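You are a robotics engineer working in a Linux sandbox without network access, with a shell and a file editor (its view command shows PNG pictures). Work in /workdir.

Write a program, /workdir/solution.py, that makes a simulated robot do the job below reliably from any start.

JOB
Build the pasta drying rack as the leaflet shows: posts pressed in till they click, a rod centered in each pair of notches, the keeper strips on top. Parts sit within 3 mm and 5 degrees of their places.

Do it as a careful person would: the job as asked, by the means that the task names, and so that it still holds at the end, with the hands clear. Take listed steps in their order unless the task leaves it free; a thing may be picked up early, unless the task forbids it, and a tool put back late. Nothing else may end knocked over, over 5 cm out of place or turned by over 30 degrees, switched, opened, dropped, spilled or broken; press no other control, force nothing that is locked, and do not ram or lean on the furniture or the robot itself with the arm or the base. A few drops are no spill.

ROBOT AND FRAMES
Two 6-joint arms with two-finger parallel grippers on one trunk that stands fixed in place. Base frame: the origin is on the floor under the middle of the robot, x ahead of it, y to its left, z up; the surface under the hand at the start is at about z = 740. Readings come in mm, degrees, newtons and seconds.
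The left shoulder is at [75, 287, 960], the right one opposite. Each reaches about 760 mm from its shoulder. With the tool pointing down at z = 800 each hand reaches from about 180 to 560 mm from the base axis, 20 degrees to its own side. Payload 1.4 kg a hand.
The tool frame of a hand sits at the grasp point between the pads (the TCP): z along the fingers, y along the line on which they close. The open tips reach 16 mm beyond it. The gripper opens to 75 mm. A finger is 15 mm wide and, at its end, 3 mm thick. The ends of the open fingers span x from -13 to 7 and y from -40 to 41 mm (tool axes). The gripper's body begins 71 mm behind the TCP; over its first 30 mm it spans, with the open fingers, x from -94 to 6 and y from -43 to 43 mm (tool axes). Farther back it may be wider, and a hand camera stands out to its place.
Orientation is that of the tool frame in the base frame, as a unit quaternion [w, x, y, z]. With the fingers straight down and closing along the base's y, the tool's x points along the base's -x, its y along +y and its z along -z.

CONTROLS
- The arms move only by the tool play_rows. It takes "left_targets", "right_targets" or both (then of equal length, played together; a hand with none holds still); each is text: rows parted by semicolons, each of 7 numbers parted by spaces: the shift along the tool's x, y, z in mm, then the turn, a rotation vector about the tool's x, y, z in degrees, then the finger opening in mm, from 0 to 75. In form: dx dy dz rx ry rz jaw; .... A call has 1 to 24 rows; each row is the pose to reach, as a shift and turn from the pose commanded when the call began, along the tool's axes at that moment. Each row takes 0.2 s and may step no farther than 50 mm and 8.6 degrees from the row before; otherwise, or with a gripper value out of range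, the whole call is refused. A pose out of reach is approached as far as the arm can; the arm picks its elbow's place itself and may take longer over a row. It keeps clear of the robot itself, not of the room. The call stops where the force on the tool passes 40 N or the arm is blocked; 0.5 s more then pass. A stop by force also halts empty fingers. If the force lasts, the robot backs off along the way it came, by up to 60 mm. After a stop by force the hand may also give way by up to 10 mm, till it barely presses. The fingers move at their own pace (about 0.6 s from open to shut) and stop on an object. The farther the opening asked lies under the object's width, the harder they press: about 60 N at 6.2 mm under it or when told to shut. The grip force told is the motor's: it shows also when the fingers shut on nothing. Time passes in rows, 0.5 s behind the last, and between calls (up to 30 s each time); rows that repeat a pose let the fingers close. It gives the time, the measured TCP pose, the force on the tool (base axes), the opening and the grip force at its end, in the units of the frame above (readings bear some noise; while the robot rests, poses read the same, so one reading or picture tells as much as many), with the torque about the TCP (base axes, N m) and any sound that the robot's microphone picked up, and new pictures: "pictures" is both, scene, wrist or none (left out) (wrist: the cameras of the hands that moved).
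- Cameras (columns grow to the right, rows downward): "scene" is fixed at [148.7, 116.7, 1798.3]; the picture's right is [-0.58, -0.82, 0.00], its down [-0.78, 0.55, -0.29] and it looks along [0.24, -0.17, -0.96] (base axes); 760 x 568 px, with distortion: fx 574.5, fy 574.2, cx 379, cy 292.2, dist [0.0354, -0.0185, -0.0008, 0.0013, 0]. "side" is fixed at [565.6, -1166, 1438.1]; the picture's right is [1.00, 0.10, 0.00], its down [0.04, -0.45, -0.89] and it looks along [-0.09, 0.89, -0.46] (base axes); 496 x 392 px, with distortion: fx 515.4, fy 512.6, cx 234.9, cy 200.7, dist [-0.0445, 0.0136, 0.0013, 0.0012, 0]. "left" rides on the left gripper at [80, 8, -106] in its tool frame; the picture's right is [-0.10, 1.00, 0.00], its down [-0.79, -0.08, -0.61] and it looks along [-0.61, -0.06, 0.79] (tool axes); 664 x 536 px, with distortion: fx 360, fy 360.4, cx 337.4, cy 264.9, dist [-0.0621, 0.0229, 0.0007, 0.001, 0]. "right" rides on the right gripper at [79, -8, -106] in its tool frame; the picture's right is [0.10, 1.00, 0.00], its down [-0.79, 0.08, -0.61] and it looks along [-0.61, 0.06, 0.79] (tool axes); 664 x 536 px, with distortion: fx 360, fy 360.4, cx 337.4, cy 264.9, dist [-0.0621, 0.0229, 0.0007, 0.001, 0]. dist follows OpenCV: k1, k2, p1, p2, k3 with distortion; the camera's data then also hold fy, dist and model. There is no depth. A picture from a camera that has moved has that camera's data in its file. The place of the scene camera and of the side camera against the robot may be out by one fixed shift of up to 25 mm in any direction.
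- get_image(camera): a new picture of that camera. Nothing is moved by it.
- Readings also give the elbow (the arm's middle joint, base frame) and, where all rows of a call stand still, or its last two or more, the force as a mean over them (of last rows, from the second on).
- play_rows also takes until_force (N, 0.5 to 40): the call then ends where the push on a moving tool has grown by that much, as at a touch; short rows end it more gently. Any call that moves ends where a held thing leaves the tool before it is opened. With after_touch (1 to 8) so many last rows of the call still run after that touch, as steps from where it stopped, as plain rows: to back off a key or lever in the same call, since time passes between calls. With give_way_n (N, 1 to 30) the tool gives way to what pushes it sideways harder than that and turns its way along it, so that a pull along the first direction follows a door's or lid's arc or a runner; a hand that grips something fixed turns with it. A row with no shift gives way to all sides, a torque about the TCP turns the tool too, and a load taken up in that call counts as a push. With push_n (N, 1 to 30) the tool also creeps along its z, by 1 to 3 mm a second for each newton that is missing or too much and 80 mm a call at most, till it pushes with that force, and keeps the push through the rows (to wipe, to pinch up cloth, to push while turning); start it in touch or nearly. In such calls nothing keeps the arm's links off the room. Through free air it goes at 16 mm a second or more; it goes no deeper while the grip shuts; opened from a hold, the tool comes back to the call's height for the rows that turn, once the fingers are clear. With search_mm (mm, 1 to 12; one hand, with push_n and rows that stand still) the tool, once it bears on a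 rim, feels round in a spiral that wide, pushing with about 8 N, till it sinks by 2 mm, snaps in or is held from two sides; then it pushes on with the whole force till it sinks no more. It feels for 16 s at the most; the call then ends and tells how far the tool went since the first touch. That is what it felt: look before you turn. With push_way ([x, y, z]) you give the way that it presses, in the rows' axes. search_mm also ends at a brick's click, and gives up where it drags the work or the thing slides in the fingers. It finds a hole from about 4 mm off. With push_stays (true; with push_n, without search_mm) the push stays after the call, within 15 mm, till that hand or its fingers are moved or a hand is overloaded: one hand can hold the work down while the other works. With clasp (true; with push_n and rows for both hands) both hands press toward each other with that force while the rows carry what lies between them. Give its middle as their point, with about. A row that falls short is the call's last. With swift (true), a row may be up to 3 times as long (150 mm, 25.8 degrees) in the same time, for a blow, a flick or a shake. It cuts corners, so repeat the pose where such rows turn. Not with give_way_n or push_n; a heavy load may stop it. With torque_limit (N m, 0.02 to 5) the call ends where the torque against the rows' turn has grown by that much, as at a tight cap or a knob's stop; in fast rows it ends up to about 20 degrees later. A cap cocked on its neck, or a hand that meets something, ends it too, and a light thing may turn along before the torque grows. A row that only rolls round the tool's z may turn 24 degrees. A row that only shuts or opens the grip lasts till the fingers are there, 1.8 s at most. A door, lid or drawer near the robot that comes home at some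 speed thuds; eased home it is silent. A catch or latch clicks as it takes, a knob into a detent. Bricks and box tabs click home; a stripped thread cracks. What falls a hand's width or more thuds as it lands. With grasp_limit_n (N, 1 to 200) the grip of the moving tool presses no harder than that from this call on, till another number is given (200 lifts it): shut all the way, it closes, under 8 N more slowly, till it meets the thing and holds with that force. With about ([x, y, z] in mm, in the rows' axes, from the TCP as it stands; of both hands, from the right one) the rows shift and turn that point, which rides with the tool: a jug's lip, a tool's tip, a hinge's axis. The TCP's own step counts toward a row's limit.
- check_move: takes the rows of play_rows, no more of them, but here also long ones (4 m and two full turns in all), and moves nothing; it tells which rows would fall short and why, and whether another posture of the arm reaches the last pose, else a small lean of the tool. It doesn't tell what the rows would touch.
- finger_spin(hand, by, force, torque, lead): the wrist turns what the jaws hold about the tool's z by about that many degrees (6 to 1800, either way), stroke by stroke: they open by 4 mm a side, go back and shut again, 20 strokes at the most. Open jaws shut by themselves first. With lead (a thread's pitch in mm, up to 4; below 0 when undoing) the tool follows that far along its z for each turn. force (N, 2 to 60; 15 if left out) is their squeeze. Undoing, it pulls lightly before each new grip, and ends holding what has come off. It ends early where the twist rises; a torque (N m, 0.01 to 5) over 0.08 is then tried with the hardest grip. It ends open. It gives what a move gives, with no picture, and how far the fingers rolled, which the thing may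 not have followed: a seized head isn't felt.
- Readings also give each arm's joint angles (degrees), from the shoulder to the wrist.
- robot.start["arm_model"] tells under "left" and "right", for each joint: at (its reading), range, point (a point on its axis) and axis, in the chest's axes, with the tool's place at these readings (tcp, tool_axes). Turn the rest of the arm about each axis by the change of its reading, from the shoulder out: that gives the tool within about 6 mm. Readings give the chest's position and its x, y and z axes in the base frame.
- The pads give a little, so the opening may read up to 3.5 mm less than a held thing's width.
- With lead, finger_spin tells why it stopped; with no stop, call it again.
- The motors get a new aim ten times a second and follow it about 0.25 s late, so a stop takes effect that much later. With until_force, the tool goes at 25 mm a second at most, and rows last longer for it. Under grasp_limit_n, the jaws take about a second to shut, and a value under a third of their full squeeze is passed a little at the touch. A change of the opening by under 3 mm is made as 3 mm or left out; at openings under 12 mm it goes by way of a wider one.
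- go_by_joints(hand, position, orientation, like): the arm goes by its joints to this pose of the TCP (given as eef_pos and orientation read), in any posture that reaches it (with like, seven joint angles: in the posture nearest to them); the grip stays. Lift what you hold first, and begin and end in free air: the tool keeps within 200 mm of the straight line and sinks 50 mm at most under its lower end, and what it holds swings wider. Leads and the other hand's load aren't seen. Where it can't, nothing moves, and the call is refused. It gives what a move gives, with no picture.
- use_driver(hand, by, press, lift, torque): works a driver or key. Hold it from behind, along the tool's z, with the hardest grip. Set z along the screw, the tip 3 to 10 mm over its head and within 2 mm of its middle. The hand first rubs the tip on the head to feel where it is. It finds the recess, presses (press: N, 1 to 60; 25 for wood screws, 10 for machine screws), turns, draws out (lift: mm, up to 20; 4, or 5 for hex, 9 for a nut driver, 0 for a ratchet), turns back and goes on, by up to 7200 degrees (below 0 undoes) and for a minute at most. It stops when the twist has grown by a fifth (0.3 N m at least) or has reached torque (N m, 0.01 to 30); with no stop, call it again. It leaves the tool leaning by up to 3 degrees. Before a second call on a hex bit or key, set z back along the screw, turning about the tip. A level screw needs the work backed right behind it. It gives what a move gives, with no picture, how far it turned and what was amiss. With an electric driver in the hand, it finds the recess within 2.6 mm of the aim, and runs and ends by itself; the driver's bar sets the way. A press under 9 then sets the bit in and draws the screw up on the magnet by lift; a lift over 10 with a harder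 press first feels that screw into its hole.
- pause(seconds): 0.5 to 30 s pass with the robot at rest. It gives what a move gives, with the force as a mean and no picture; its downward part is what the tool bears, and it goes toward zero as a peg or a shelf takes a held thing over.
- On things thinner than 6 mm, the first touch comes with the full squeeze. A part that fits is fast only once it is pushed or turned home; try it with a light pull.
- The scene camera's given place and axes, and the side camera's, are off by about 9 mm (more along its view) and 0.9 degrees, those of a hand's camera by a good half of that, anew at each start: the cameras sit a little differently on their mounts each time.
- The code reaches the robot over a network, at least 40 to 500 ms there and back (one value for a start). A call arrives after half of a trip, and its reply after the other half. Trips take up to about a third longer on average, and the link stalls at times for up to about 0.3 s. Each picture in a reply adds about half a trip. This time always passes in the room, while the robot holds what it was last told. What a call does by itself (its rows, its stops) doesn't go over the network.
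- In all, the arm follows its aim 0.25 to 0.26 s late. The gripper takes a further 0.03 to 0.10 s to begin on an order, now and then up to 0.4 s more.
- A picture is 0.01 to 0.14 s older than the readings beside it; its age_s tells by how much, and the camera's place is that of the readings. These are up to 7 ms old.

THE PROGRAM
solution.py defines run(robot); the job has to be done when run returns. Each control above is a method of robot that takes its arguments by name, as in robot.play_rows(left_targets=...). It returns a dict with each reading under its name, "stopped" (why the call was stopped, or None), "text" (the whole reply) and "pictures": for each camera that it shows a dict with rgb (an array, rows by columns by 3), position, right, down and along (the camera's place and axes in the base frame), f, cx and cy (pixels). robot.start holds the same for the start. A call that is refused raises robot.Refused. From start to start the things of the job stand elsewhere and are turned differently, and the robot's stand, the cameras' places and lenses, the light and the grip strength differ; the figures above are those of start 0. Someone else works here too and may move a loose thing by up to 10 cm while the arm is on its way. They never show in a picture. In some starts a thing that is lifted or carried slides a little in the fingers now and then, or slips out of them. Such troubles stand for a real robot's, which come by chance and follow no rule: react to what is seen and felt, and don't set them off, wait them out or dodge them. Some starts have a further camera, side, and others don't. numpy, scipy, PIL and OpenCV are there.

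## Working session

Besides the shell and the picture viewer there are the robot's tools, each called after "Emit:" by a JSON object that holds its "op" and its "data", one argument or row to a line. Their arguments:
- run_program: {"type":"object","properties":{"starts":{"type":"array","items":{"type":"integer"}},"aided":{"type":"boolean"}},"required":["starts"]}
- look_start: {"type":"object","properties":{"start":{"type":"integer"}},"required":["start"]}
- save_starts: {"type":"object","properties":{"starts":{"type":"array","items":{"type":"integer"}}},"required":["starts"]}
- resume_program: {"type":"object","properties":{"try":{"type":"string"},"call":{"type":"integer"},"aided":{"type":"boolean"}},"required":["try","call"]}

Start 0 reads:
clock: 0.0
left_eef_pos: [253.9, 95.9, 1031.3]
left_orientation: [-0.001, 0.003, 1.0, -0.009]
left_contact_force: [0.7, 0.2, 0.2]
left_wrist_torque: [-0.01, -0.03, -0.04]
left_gripper_width: 74.9
left_finger_force: 0.1
left_joint angles: [40.2, 9.7, 0.0, 82.4, 87.3, 89.2, 39.9]
left_elbow: [109.1, 258.0, 1220.0]
right_eef_pos: [258.3, -468.4, 1029.7]
right_orientation: [0.002, 0.003, 1.0, -0.01]
right_contact_force: [-0.3, 0.1, 0.0]
right_wrist_torque: [-0.01, 0.01, -0.04]
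right_gripper_width: 74.9
right_finger_force: 0.1
right_joint angles: [-34.4, 5.3, 0.0, 87.7, 86.3, 90.8, -34.1]
right_elbow: [97.1, -325.0, 1223.1]
chest position: [-0.1, 0.1, 960.1]
chest axes: [[1.0, 0.0, 0.0], [0.0, 1.0, 0.0], [0.0, 0.0, 1.0]]
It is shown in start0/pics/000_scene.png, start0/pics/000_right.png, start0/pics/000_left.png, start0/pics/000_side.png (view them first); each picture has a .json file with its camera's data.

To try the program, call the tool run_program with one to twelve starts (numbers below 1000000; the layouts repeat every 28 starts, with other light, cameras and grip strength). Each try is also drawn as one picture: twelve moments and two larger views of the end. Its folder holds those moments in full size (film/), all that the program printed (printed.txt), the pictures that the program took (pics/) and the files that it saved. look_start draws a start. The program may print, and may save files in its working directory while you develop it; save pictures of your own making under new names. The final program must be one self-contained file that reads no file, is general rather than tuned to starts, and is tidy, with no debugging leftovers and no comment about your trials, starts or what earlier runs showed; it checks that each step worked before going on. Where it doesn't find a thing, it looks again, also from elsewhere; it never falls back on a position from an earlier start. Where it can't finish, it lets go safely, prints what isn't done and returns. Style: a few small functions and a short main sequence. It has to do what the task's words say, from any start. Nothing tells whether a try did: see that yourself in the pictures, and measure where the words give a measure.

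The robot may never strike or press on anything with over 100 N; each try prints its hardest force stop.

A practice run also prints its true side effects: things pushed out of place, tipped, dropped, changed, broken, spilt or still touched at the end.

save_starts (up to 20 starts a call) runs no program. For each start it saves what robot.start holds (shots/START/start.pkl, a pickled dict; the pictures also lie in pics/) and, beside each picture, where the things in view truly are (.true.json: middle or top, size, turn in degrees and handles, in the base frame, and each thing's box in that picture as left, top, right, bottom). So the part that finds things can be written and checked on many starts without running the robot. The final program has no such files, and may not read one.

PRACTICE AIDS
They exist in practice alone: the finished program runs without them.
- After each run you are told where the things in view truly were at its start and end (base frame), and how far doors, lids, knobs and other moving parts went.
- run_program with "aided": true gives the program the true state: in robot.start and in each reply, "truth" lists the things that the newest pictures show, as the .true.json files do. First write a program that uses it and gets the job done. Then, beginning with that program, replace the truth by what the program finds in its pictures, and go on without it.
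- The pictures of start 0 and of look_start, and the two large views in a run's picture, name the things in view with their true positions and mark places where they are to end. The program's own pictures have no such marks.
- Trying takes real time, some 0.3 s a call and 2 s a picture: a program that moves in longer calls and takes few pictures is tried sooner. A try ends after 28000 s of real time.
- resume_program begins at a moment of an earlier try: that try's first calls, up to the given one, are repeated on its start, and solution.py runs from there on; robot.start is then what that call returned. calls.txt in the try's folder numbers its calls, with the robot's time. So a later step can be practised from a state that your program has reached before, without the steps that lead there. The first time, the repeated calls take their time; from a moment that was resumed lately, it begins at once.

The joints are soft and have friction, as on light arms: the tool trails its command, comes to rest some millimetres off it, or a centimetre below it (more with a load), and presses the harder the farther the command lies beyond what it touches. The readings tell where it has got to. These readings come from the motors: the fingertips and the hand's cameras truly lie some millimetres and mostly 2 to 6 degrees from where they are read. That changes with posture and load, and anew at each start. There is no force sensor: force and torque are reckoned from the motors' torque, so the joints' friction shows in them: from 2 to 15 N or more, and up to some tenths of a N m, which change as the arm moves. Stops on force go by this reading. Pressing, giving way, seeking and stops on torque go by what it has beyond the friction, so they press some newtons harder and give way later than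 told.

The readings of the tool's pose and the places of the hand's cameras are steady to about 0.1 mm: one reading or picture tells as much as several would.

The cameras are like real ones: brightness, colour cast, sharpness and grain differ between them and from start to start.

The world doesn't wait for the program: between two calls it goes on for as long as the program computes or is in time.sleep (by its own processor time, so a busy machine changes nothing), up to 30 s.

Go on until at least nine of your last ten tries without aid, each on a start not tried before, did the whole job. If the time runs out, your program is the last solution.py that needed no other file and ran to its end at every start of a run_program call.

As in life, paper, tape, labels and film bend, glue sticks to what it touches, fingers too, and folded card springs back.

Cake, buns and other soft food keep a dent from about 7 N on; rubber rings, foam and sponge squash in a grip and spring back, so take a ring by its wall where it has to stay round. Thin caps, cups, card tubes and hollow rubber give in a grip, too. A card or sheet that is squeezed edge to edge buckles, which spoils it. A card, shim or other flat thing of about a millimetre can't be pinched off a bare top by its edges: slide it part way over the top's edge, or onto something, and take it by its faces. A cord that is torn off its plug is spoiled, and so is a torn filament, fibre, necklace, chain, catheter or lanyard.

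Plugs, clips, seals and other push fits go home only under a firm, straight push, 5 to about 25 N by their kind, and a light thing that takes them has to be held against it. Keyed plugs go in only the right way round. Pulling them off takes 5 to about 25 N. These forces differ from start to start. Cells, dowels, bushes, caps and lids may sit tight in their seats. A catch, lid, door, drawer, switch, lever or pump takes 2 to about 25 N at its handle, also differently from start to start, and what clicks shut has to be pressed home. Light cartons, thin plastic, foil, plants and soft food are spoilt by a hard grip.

```bash
cd /workdir; ls -laR . | head -50; cat start0/pics/*.json; nproc; free -g; python3 -V
```

```text
.:
total 16
drwxr-xr-x  4 agent agent 4096 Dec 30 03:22 .
drwxr-xr-x 22 root  root  4096 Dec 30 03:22 ..
drwxr-xr-x  2 agent agent 4096 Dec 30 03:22 pics
drwxr-xr-x  3 agent agent 4096 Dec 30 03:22 start0

./pics:
total 8
drwxr-xr-x 2 agent agent 4096 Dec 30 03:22 .
drwxr-xr-x 4 agent agent 4096 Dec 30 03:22 ..

./start0:
total 12
drwxr-xr-x 3 agent agent 4096 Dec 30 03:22 .
drwxr-xr-x 4 agent agent 4096 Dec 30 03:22 ..
drwxr-xr-x 2 agent agent 4096 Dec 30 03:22 pics

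./start0/pics:
total 1772
drwxr-xr-x 2 agent agent   4096 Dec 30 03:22 .
drwxr-xr-x 3 agent agent   4096 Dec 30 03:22 ..
-rw-r--r-- 1 agent agent    274 Jan  1  1970 000_left.json
-rw-r--r-- 1 agent agent 465360 Jan  1  1970 000_left.png
-rw-r--r-- 1 agent agent    275 Jan  1  1970 000_right.json
-rw-r--r-- 1 agent agent 458116 Jan  1  1970 000_right.png
-rw-r--r-- 1 agent agent    276 Jan  1  1970 000_scene.json
-rw-r--r-- 1 agent agent 570872 Jan  1  1970 000_scene.png
-rw-r--r-- 1 agent agent    274 Jan  1  1970 000_side.json
-rw-r--r-- 1 agent agent 290667 Jan  1  1970 000_side.png
{"position": [175.6, 106.2, 1137.8], "right": [0.1015, 0.9947, -0.0189], "down": [0.7878, -0.0688, 0.6121], "along": [0.6076, -0.077, -0.7906], "f": 360.0, "cx": 337.4, "cy": 264.9, "fy": 360.4, "dist": [-0.0621, 0.0229, 0.0007, 0.001, 0], "model": "radial", "age_s": 0.026}{"position": [179.0, -473.2, 1136.5], "right": [-0.0934, 0.9955, -0.0197], "down": [0.7859, 0.0858, 0.6124], "along": [0.6114, 0.0416, -0.7903], "f": 360.0, "cx": 337.4, "cy": 264.9, "fy": 360.4, "dist": [-0.0621, 0.0229, 0.0007, 0.001, 0], "model": "radial", "age_s": 0.032}{"position": [148.7, 116.7, 1798.3], "right": [-0.5776, -0.8163, 0.0], "down": [-0.7808, 0.5525, -0.2916], "along": [0.2381, -0.1685, -0.9565], "f": 574.5, "cx": 379.0, "cy": 292.2, "fy": 574.2, "dist": [0.0354, -0.0185, -0.0008, 0.0013, 0], "model": "radial", "age_s": 0.016}{"position": [565.6, -1166.0, 1438.1], "right": [0.9952, 0.0975, 0.0], "down": [0.0445, -0.454, -0.8899], "along": [-0.0868, 0.8856, -0.4562], "f": 515.4, "cx": 234.9, "cy": 200.7, "fy": 512.6, "dist": [-0.0445, 0.0136, 0.0013, 0.0012, 0], "model": "radial", "age_s": 0.017}2
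               total        used        free      shared  buff/cache   available
Mem:               3           0           3           0           0           3
Swap:              0           0           0
Python 3.13.15
```

View /workdir/start0/pics/000_scene.png

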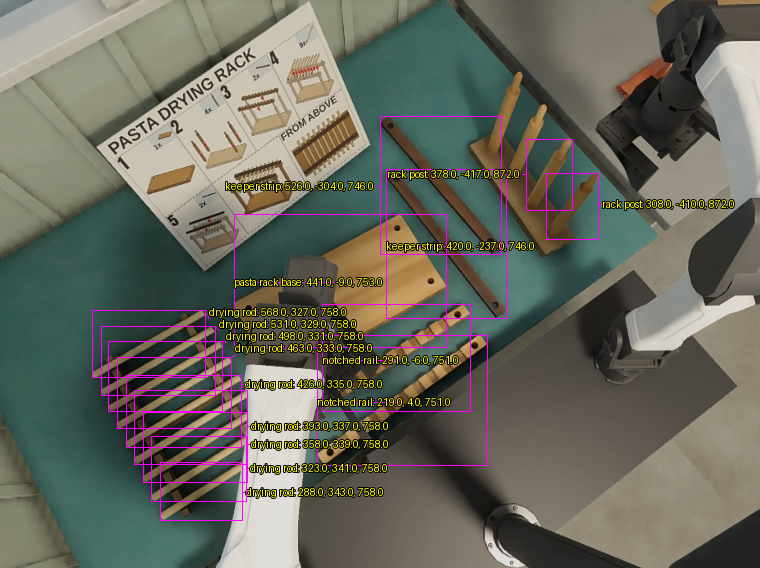

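View /workdir/start0/pics/000_right.png

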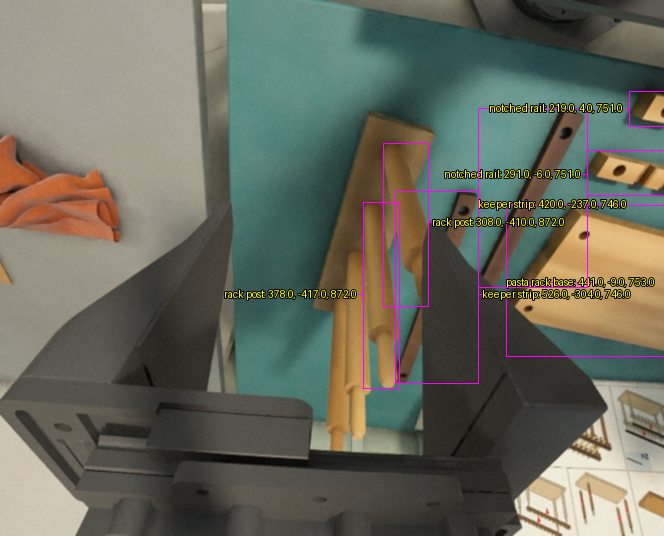

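View /workdir/start0/pics/000_left.png

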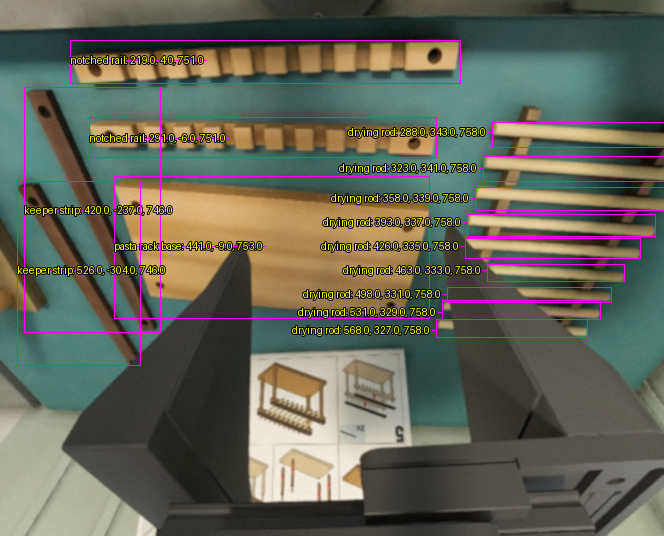

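View /workdir/start0/pics/000_side.png

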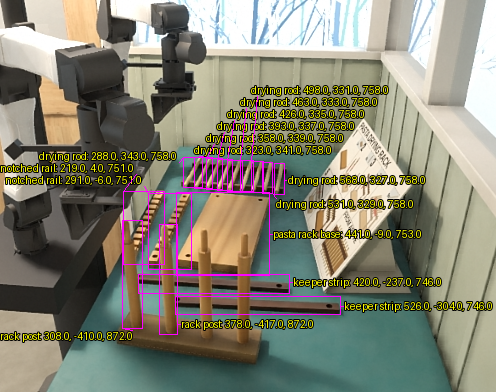

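Emit:
{"op": "save_starts", "data": {
  "starts": [0,1,2,3,4,5,6,7,8,9,10,11,12,13]
}}

```text
shots/0: start.pkl, pics/000_scene.true.json, pics/000_right.true.json, pics/000_left.true.json, pics/000_side.true.json
shots/1: start.pkl, pics/000_scene.true.json, pics/000_right.true.json, pics/000_left.true.json, pics/000_side.true.json
shots/2: start.pkl, pics/000_scene.true.json, pics/000_right.true.json, pics/000_left.true.json, pics/000_side.true.json
shots/3: start.pkl, pics/000_scene.true.json, pics/000_right.true.json, pics/000_left.true.json, pics/000_side.true.json
shots/4: start.pkl, pics/000_scene.true.json, pics/000_right.true.json, pics/000_left.true.json, pics/000_side.true.json
shots/5: start.pkl, pics/000_scene.true.json, pics/000_right.true.json, pics/000_left.true.json, pics/000_side.true.json
shots/6: start.pkl, pics/000_scene.true.json, pics/000_right.true.json, pics/000_left.true.json, pics/000_side.true.json
shots/7: start.pkl, pics/000_scene.true.json, pics/000_right.true.json, pics/000_left.true.json, pics/000_side.true.json
shots/8: start.pkl, pics/000_scene.true.json, pics/000_right.true.json, pics/000_left.true.json, pics/000_side.true.json
shots/9: start.pkl, pics/000_scene.true.json, pics/000_right.true.json, pics/000_left.true.json, pics/000_side.true.json
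shots/10: start.pkl, pics/000_scene.true.json, pics/000_right.true.json, pics/000_left.true.json, pics/000_side.true.json
shots/11: start.pkl, pics/000_scene.true.json, pics/000_right.true.json, pics/000_left.true.json, pics/000_side.true.json
shots/12: start.pkl, pics/000_scene.true.json, pics/000_right.true.json, pics/000_left.true.json, pics/000_side.true.json
shots/13: start.pkl, pics/000_scene.true.json, pics/000_right.true.json, pics/000_left.true.json, pics/000_side.true.json
```

```bash
cd /workdir; ls -R shots/0; for f in shots/0/pics/*.true.json; do echo $f; cat $f; echo; done; python3 -c "
import pickle
d=pickle.load(open('shots/0/start.pkl','rb'))
for k,v in d.items():
    if k=='pictures':
        for c,p in v.items():
            print(c,{a:(b if a!='rgb' else b.shape) for a,b in p.items()})
    else: print(k,':',v)
"
```

```text
shots/0:
pics
start.pkl

shots/0/pics:
000_left.json
000_left.png
000_left.true.json
000_right.json
000_right.png
000_right.true.json
000_scene.json
000_scene.png
000_scene.true.json
000_side.json
000_side.png
000_side.true.json
shots/0/pics/000_left.true.json
{"time_s": 0.0, "things": [{"name": "pasta rack base", "centre": [441.0, -9.0, 753.0], "size": [360.0, 170.0, 27.0], "yaw": 85.0, "tilt": 0, "foot_top_z": [740.0, 767.0], "box": [114, 176, 429, 318]}, {"name": "notched rail", "centre": [291.0, -6.0, 751.0], "size": [360.0, 22.0, 22.0], "yaw": -92.0, "tilt": 0, "foot_top_z": [740.0, 762.0], "box": [89, 117, 436, 157]}, {"name": "keeper strip", "centre": [420.0, -237.0, 746.0], "size": [360.0, 22.0, 12.0], "yaw": 0.0, "tilt": 0, "foot_top_z": [740.0, 752.0], "box": [24, 87, 160, 332]}, {"name": "notched rail", "centre": [219.0, 4.0, 751.0], "size": [360.0, 22.0, 22.0], "yaw": -89.0, "tilt": 0, "foot_top_z": [740.0, 762.0], "box":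 [70, 40, 460, 83]}, {"name": "keeper strip", "centre": [526.0, -304.0, 746.0], "size": [360.0, 22.0, 12.0], "yaw": 2.0, "tilt": 0, "foot_top_z": [740.0, 752.0], "box": [17, 181, 140, 365]}, {"name": "drying rod", "centre": [288.0, 343.0, 758.0], "size": [220.0, 12.0, 12.0], "yaw": -93.0, "tilt": 11, "foot_top_z": [751.0, 765.0], "box": [492, 122, 680, 147]}, {"name": "drying rod", "centre": [323.0, 341.0, 758.0], "size": [220.0, 12.0, 12.0], "yaw": -93.0, "tilt": 11, "foot_top_z": [751.0, 765.0], "box": [483, 156, 681, 181]}, {"name": "drying rod", "centre": [358.0, 339.0, 758.0], "size": [220.0, 12.0, 12.0], "yaw": -93.0, "tilt": 11, "foot_top_z": [751.0, 765.0], "box": [475, 187, 673, 210]}, {"name": "drying rod", "centre": [393.0, 337.0, 758.0], "size": [220.0, 12.0, 12.0], "yaw": -93.0, "tilt": 11, "foot_top_z": [751.0, 765.0], "box": [467, 214, 655, 236]}, {"name": "drying rod", "centre": [426.0, 335.0, 758.0], "size": [220.0, 12.0, 12.0], "yaw": -93.0, "tilt": 11, "foot_top_z": [751.0, 765.0], "box": [465, 238, 640, 258]}, {"name": "drying rod", "centre": [463.0, 333.0, 758.0], "size": [220.0, 12.0, 12.0], "yaw": -93.0, "tilt": 11, "foot_top_z": [751.0, 765.0], "box": [487, 264, 624, 281]}, {"name": "drying rod", "centre": [498.0, 331.0, 758.0], "size": [220.0, 12.0, 12.0], "yaw": -93.0, "tilt": 11, "foot_top_z": [751.0, 765.0], "box": [447, 287, 611, 302]}, {"name": "drying rod", "centre": [531.0, 329.0, 758.0], "size": [220.0, 12.0, 12.0], "yaw": -93.0, "tilt": 11, "foot_top_z": [751.0, 765.0], "box": [442, 300, 600, 319]}, {"name": "drying rod", "centre": [568.0, 327.0, 758.0], "size": [220.0, 12.0, 12.0], "yaw": -93.0, "tilt": 11, "foot_top_z": [751.0, 765.0], "box": [436, 319, 587, 337]}, {"name": "rack post", "centre": [308.0, -410.0, 872.0], "size": [22.0,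 22.0, 248.0], "yaw": -96.0, "tilt": 0, "foot_top_z": [748.0, 996.0]}, {"name": "rack post", "centre": [378.0, -417.0, 872.0], "size": [22.0, 22.0, 248.0], "yaw": -96.0, "tilt": 0, "foot_top_z": [748.0, 996.0]}]}
shots/0/pics/000_right.true.json
{"time_s": 0.0, "things": [{"name": "pasta rack base", "centre": [441.0, -9.0, 753.0], "size": [360.0, 170.0, 27.0], "yaw": 85.0, "tilt": 0, "foot_top_z": [740.0, 767.0], "box": [506, 205, 681, 356]}, {"name": "notched rail", "centre": [291.0, -6.0, 751.0], "size": [360.0, 22.0, 22.0], "yaw": -92.0, "tilt": 0, "foot_top_z": [740.0, 762.0], "box": [587, 150, 681, 195]}, {"name": "keeper strip", "centre": [420.0, -237.0, 746.0], "size": [360.0, 22.0, 12.0], "yaw": 0.0, "tilt": 0, "foot_top_z": [740.0, 752.0], "box": [478, 108, 587, 287]}, {"name": "notched rail", "centre": [219.0, 4.0, 751.0], "size": [360.0, 22.0, 22.0], "yaw": -89.0, "tilt": 0, "foot_top_z": [740.0, 762.0], "box": [629, 91, 680, 126]}, {"name": "keeper strip", "centre": [526.0, -304.0, 746.0], "size": [360.0, 22.0, 12.0], "yaw": 2.0, "tilt": 0, "foot_top_z": [740.0, 752.0], "box": [395, 191, 478, 383]}, {"name": "drying rod", "centre": [288.0, 343.0, 758.0], "size": [220.0, 12.0, 12.0], "yaw": -93.0, "tilt": 11, "foot_top_z": [751.0, 765.0]}, {"name": "drying rod", "centre": [323.0, 341.0, 758.0], "size": [220.0, 12.0, 12.0], "yaw": -93.0, "tilt": 11, "foot_top_z": [751.0, 765.0]}, {"name": "drying rod", "centre": [358.0, 339.0, 758.0], "size": [220.0, 12.0, 12.0], "yaw": -93.0, "tilt": 11, "foot_top_z": [751.0, 765.0]}, {"name": "drying rod", "centre": [393.0, 337.0, 758.0], "size": [220.0, 12.0, 12.0], "yaw": -93.0, "tilt": 11, "foot_top_z": [751.0, 765.0]}, {"name": "drying rod", "centre": [426.0, 335.0, 758.0], "size": [220.0, 12.0, 12.0], "yaw": -93.0, "tilt":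 11, "foot_top_z": [751.0, 765.0]}, {"name": "drying rod", "centre": [463.0, 333.0, 758.0], "size": [220.0, 12.0, 12.0], "yaw": -93.0, "tilt": 11, "foot_top_z": [751.0, 765.0]}, {"name": "drying rod", "centre": [498.0, 331.0, 758.0], "size": [220.0, 12.0, 12.0], "yaw": -93.0, "tilt": 11, "foot_top_z": [751.0, 765.0]}, {"name": "drying rod", "centre": [531.0, 329.0, 758.0], "size": [220.0, 12.0, 12.0], "yaw": -93.0, "tilt": 11, "foot_top_z": [751.0, 765.0]}, {"name": "drying rod", "centre": [568.0, 327.0, 758.0], "size": [220.0, 12.0, 12.0], "yaw": -93.0, "tilt": 11, "foot_top_z": [751.0, 765.0]}, {"name": "rack post", "centre": [308.0, -410.0, 872.0], "size": [22.0, 22.0, 248.0], "yaw": -96.0, "tilt": 0, "foot_top_z": [748.0, 996.0], "box": [383, 143, 428, 306]}, {"name": "rack post", "centre": [378.0, -417.0, 872.0], "size": [22.0, 22.0, 248.0], "yaw": -96.0, "tilt": 0, "foot_top_z": [748.0, 996.0], "box": [363, 202, 399, 388]}]}
shots/0/pics/000_scene.true.json
{"time_s": 0.0, "things": [{"name": "pasta rack base", "centre": [441.0, -9.0, 753.0], "size": [360.0, 170.0, 27.0], "yaw": 85.0, "tilt": 0, "foot_top_z": [740.0, 767.0], "box": [234, 214, 446, 347]}, {"name": "notched rail", "centre": [291.0, -6.0, 751.0], "size": [360.0, 22.0, 22.0], "yaw": -92.0, "tilt": 0, "foot_top_z": [740.0, 762.0], "box": [322, 304, 470, 411]}, {"name": "keeper strip", "centre": [420.0, -237.0, 746.0], "size": [360.0, 22.0, 12.0], "yaw": 0.0, "tilt": 0, "foot_top_z": [740.0, 752.0], "box": [386, 169, 506, 318]}, {"name": "notched rail", "centre": [219.0, 4.0, 751.0], "size": [360.0, 22.0, 22.0], "yaw": -89.0, "tilt": 0, "foot_top_z": [740.0, 762.0], "box": [317, 335, 487, 465]}, {"name": "keeper strip", "centre": [526.0, -304.0, 746.0], "size": [360.0, 22.0, 12.0], "yaw": 2.0, "tilt": 0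, "foot_top_z": [740.0, 752.0], "box": [380, 116, 501, 254]}, {"name": "drying rod", "centre": [288.0, 343.0, 758.0], "size": [220.0, 12.0, 12.0], "yaw": -93.0, "tilt": 11, "foot_top_z": [751.0, 765.0], "box": [160, 462, 242, 520]}, {"name": "drying rod", "centre": [323.0, 341.0, 758.0], "size": [220.0, 12.0, 12.0], "yaw": -93.0, "tilt": 11, "foot_top_z": [751.0, 765.0], "box": [151, 436, 246, 501]}, {"name": "drying rod", "centre": [358.0, 339.0, 758.0], "size": [220.0, 12.0, 12.0], "yaw": -93.0, "tilt": 11, "foot_top_z": [751.0, 765.0], "box": [143, 412, 247, 482]}, {"name": "drying rod", "centre": [393.0, 337.0, 758.0], "size": [220.0, 12.0, 12.0], "yaw": -93.0, "tilt": 11, "foot_top_z": [751.0, 765.0], "box": [134, 390, 247, 464]}, {"name": "drying rod", "centre": [426.0, 335.0, 758.0], "size": [220.0, 12.0, 12.0], "yaw": -93.0, "tilt": 11, "foot_top_z": [751.0, 765.0], "box": [126, 375, 241, 447]}, {"name": "drying rod", "centre": [463.0, 333.0, 758.0], "size": [220.0, 12.0, 12.0], "yaw": -93.0, "tilt": 11, "foot_top_z": [751.0, 765.0], "box": [117, 357, 231, 428]}, {"name": "drying rod", "centre": [498.0, 331.0, 758.0], "size": [220.0, 12.0, 12.0], "yaw": -93.0, "tilt": 11, "foot_top_z": [751.0, 765.0], "box": [108, 341, 222, 411]}, {"name": "drying rod", "centre": [531.0, 329.0, 758.0], "size": [220.0, 12.0, 12.0], "yaw": -93.0, "tilt": 11, "foot_top_z": [751.0, 765.0], "box": [101, 326, 215, 395]}, {"name": "drying rod", "centre": [568.0, 327.0, 758.0], "size": [220.0, 12.0, 12.0], "yaw": -93.0, "tilt": 11, "foot_top_z": [751.0, 765.0], "box": [92, 310, 205, 377]}, {"name": "rack post", "centre": [308.0, -410.0, 872.0], "size": [22.0, 22.0, 248.0], "yaw": -96.0, "tilt": 0, "foot_top_z": [748.0, 996.0], "box": [546, 173, 598, 239]}, {"name": "rack post", "centre":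 [378.0, -417.0, 872.0], "size": [22.0, 22.0, 248.0], "yaw": -96.0, "tilt": 0, "foot_top_z": [748.0, 996.0], "box": [526, 139, 572, 210]}]}
shots/0/pics/000_side.true.json
{"time_s": 0.0, "things": [{"name": "pasta rack base", "centre": [441.0, -9.0, 753.0], "size": [360.0, 170.0, 27.0], "yaw": 85.0, "tilt": 0, "foot_top_z": [740.0, 767.0], "box": [176, 192, 269, 275]}, {"name": "notched rail", "centre": [291.0, -6.0, 751.0], "size": [360.0, 22.0, 22.0], "yaw": -92.0, "tilt": 0, "foot_top_z": [740.0, 762.0], "box": [148, 193, 191, 269]}, {"name": "keeper strip", "centre": [420.0, -237.0, 746.0], "size": [360.0, 22.0, 12.0], "yaw": 0.0, "tilt": 0, "foot_top_z": [740.0, 752.0], "box": [138, 274, 289, 293]}, {"name": "notched rail", "centre": [219.0, 4.0, 751.0], "size": [360.0, 22.0, 22.0], "yaw": -89.0, "tilt": 0, "foot_top_z": [740.0, 762.0], "box": [123, 191, 164, 264]}, {"name": "keeper strip", "centre": [526.0, -304.0, 746.0], "size": [360.0, 22.0, 12.0], "yaw": 2.0, "tilt": 0, "foot_top_z": [740.0, 752.0], "box": [175, 296, 340, 314]}, {"name": "drying rod", "centre": [288.0, 343.0, 758.0], "size": [220.0, 12.0, 12.0], "yaw": -93.0, "tilt": 11, "foot_top_z": [751.0, 765.0], "box": [183, 157, 202, 187]}, {"name": "drying rod", "centre": [323.0, 341.0, 758.0], "size": [220.0, 12.0, 12.0], "yaw": -93.0, "tilt": 11, "foot_top_z": [751.0, 765.0], "box": [194, 157, 212, 188]}, {"name": "drying rod", "centre": [358.0, 339.0, 758.0], "size": [220.0, 12.0, 12.0], "yaw": -93.0, "tilt": 11, "foot_top_z": [751.0, 765.0], "box": [206, 158, 222, 189]}, {"name": "drying rod", "centre": [393.0, 337.0, 758.0], "size": [220.0, 12.0, 12.0], "yaw": -93.0, "tilt": 11, "foot_top_z": [751.0, 765.0], "box": [217, 159, 232, 190]}, {"name": "drying rod", "centre": [426.0, 335.0, 758.0], "size":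 [220.0, 12.0, 12.0], "yaw": -93.0, "tilt": 11, "foot_top_z": [751.0, 765.0], "box": [227, 160, 242, 191]}, {"name": "drying rod", "centre": [463.0, 333.0, 758.0], "size": [220.0, 12.0, 12.0], "yaw": -93.0, "tilt": 11, "foot_top_z": [751.0, 765.0], "box": [240, 160, 253, 191]}, {"name": "drying rod", "centre": [498.0, 331.0, 758.0], "size": [220.0, 12.0, 12.0], "yaw": -93.0, "tilt": 11, "foot_top_z": [751.0, 765.0], "box": [251, 161, 263, 192]}, {"name": "drying rod", "centre": [531.0, 329.0, 758.0], "size": [220.0, 12.0, 12.0], "yaw": -93.0, "tilt": 11, "foot_top_z": [751.0, 765.0], "box": [262, 162, 272, 193]}, {"name": "drying rod", "centre": [568.0, 327.0, 758.0], "size": [220.0, 12.0, 12.0], "yaw": -93.0, "tilt": 11, "foot_top_z": [751.0, 765.0], "box": [274, 163, 284, 194]}, {"name": "rack post", "centre": [308.0, -410.0, 872.0], "size": [22.0, 22.0, 248.0], "yaw": -96.0, "tilt": 0, "foot_top_z": [748.0, 996.0], "box": [122, 220, 142, 328]}, {"name": "rack post", "centre": [378.0, -417.0, 872.0], "size": [22.0, 22.0, 248.0], "yaw": -96.0, "tilt": 0, "foot_top_z": [748.0, 996.0], "box": [159, 224, 177, 334]}]}
stopped : None
text : clock: 0.0
left_eef_pos: [253.9, 95.9, 1031.3]
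left_orientation: [-0.001, 0.003, 1.0, -0.009]
left_contact_force: [0.7, 0.2, 0.2]
left_wrist_torque: [-0.01, -0.03, -0.04]
left_gripper_width: 74.9
left_finger_force: 0.1
left_joint angles: [40.2, 9.7, 0.0, 82.4, 87.3, 89.2, 39.9]
left_elbow: [109.1, 258.0, 1220.0]
right_eef_pos: [258.3, -468.4, 1029.7]
right_orientation: [0.002, 0.003, 1.0, -0.01]
right_contact_force: [-0.3, 0.1, 0.0]
right_wrist_torque: [-0.01, 0.01, -0.04]
right_gripper_width: 74.9
right_finger_force: 0.1
right_joint angles: [-34.4, 5.3, 0.0, 87.7, 86.3, 90.8, -34.1]
right_elbow: [97.1, -325.0, 1223.1]
chest position: [-0.1, 0.1, 960.1]
chest axes: [[1.0, 0.0, 0.0], [0.0, 1.0, 0.0], [0.0, 0.0, 1.0]]
clock : 0.0
left_eef_pos : [253.9, 95.9, 1031.3]
left_orientation : [-0.001, 0.003, 1.0, -0.009]
left_contact_force : [0.7, 0.2, 0.2]
left_wrist_torque : [-0.01, -0.03, -0.04]
left_gripper_width : 74.9
left_finger_force : 0.1
left_joint angles : [40.2, 9.7, 0.0, 82.4, 87.3, 89.2, 39.9]
left_elbow : [109.1, 258.0, 1220.0]
right_eef_pos : [258.3, -468.4, 1029.7]
right_orientation : [0.002, 0.003, 1.0, -0.01]
right_contact_force : [-0.3, 0.1, 0.0]
right_wrist_torque : [-0.01, 0.01, -0.04]
right_gripper_width : 74.9
right_finger_force : 0.1
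right_joint angles : [-34.4, 5.3, 0.0, 87.7, 86.3, 90.8, -34.1]
right_elbow : [97.1, -325.0, 1223.1]
chest position : [-0.1, 0.1, 960.1]
chest axes : [[1.0, 0.0, 0.0], [0.0, 1.0, 0.0], [0.0, 0.0, 1.0]]
scene {'position': array([ 148.7,  116.7, 1798.3]), 'right': array([-0.5776, -0.8163,  0.    ]), 'down': array([-0.7808,  0.5525, -0.2916]), 'along': array([ 0.2381, -0.1685, -0.9565]), 'f': 574.5, 'cx': 379.0, 'cy': 292.2, 'fy': 574.2, 'dist': array([ 0.0354, -0.0185, -0.0008,  0.0013,  0.    ]), 'model': 'radial', 'age_s': 0.016, 'rgb': (568, 760, 3)}
right {'position': array([ 179. , -473.2, 1136.5]), 'right': array([-0.0934,  0.9955, -0.0197]), 'down': array([0.7859, 0.0858, 0.6124]), 'along': array([ 0.6114,  0.0416, -0.7903]), 'f': 360.0, 'cx': 337.4, 'cy': 264.9, 'fy': 360.4, 'dist': array([-0.0621,  0.0229,  0.0007,  0.001 ,  0.    ]), 'model': 'radial', 'age_s': 0.032, 'rgb': (536, 664, 3)}
left {'position': array([ 175.6,  106.2, 1137.8]), 'right': array([ 0.1015,  0.9947, -0.0189]), 'down': array([ 0.7878, -0.0688,  0.6121]), 'along': array([ 0.6076, -0.077 , -0.7906]), 'f': 360.0, 'cx': 337.4, 'cy': 264.9, 'fy': 360.4, 'dist': array([-0.0621,  0.0229,  0.0007,  0.001 ,  0.    ]), 'model': 'radial', 'age_s': 0.026, 'rgb': (536, 664, 3)}
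side {'position': array([  565.6, -1166. ,  1438.1]), 'right': array([0.9952, 0.0975, 0.    ]), 'down': array([ 0.0445, -0.454 , -0.8899]), 'along': array([-0.0868,  0.8856, -0.4562]), 'f': 515.4, 'cx': 234.9, 'cy': 200.7, 'fy': 512.6, 'dist': array([-0.0445,  0.0136,  0.0013,  0.0012,  0.    ]), 'model': 'radial', 'age_s': 0.017, 'rgb': (392, 496, 3)}
arm_model : {'left': {'at': [40.24, 9.67, 0.0, 82.41, 87.34, 89.18, 39.95], 'range': [[-148.0, 173.0], [-88.0, 118.0], [0.0, 0.0], [2.0, 175.0], [-88.0, 88.0], [2.0, 178.0], [-118.0, 118.0]], 'point': [[60.0, 300.0, -40.9], [75.3, 287.1, 0.0], [75.3, 287.1, 0.0], [109.1, 258.4, 260.2], [297.7, 98.8, 311.3], [328.4, 72.9, 237.7], [298.2, 97.8, 202.0]], 'axis': [[0.0, 0.0, -1.0], [0.646, 0.7633, 0.0], [0.0, 0.0, 0.0], [0.646, 0.7633, 0.0], [0.646, 0.7633, 0.0], [0.7633, -0.646, 0.01], [0.0017, 0.0174, 0.9998]], 'slides': [False, False, False, False, False, False, False], 'tcp': [254.0, 95.7, 71.1], 'tool_axes': [[-1.0, 0.0052, 0.0016], [0.0052, 0.9998, -0.0174], [-0.0017, -0.0174, -0.9998]]}, 'right': {'at': [-34.37, 5.3, 0.0, 87.66, 86.32, 90.79, -34.07], 'range': [[-148.0, 173.0], [-88.0, 118.0], [0.0, 0.0], [2.0, 175.0], [-88.0, 88.0], [2.0, 178.0], [-118.0, 118.0]], 'point': [[60.0, -300.0, -40.9], [76.5, -311.3, 0.0], [76.5, -311.3, 0.0], [96.6, -325.0, 262.9], [301.2, -464.9, 310.2], [334.5, -487.7, 236.7], [302.0, -466.1, 200.9]], 'axis': [[0.0, 0.0, 1.0], [0.5645, 0.8254, 0.0], [0.0, 0.0, 0.0], [0.5645, 0.8254, 0.0], [0.5645, 0.8254, 0.0], [-0.8254, 0.5645, -0.0126], [0.0026, -0.0185, -0.9998]], 'slides': [False, False, False, False, False, False, False], 'tcp': [258.3, -468.3, 69.8], 'tool_axes': [[-1.0, 0.0053, -0.0027], [0.0053, 0.9998, -0.0184], [0.0026, -0.0185, -0.9998]]}}
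```

Emit:
{"op": "save_starts", "data": {
  "starts": [14,15,16,17,18,19,20,21,22,23,24,25,26,27]
}}

```text
shots/14: start.pkl, pics/000_scene.true.json, pics/000_right.true.json, pics/000_left.true.json, pics/000_side.true.json
shots/15: start.pkl, pics/000_scene.true.json, pics/000_right.true.json, pics/000_left.true.json, pics/000_side.true.json
shots/16: start.pkl, pics/000_scene.true.json, pics/000_right.true.json, pics/000_left.true.json, pics/000_side.true.json
shots/17: start.pkl, pics/000_scene.true.json, pics/000_right.true.json, pics/000_left.true.json, pics/000_side.true.json
shots/18: start.pkl, pics/000_scene.true.json, pics/000_right.true.json, pics/000_left.true.json, pics/000_side.true.json
shots/19: start.pkl, pics/000_scene.true.json, pics/000_right.true.json, pics/000_left.true.json, pics/000_side.true.json
shots/20: start.pkl, pics/000_scene.true.json, pics/000_right.true.json, pics/000_left.true.json, pics/000_side.true.json
shots/21: start.pkl, pics/000_scene.true.json, pics/000_right.true.json, pics/000_left.true.json, pics/000_side.true.json
shots/22: start.pkl, pics/000_scene.true.json, pics/000_right.true.json, pics/000_left.true.json, pics/000_side.true.json
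shots/23: start.pkl, pics/000_scene.true.json, pics/000_right.true.json, pics/000_left.true.json, pics/000_side.true.json
shots/24: start.pkl, pics/000_scene.true.json, pics/000_right.true.json, pics/000_left.true.json, pics/000_side.true.json
shots/25: start.pkl, pics/000_scene.true.json, pics/000_right.true.json, pics/000_left.true.json, pics/000_side.true.json
shots/26: start.pkl, pics/000_scene.true.json, pics/000_right.true.json, pics/000_left.true.json, pics/000_side.true.json
shots/27: start.pkl, pics/000_scene.true.json, pics/000_right.true.json, pics/000_left.true.json, pics/000_side.true.json
```

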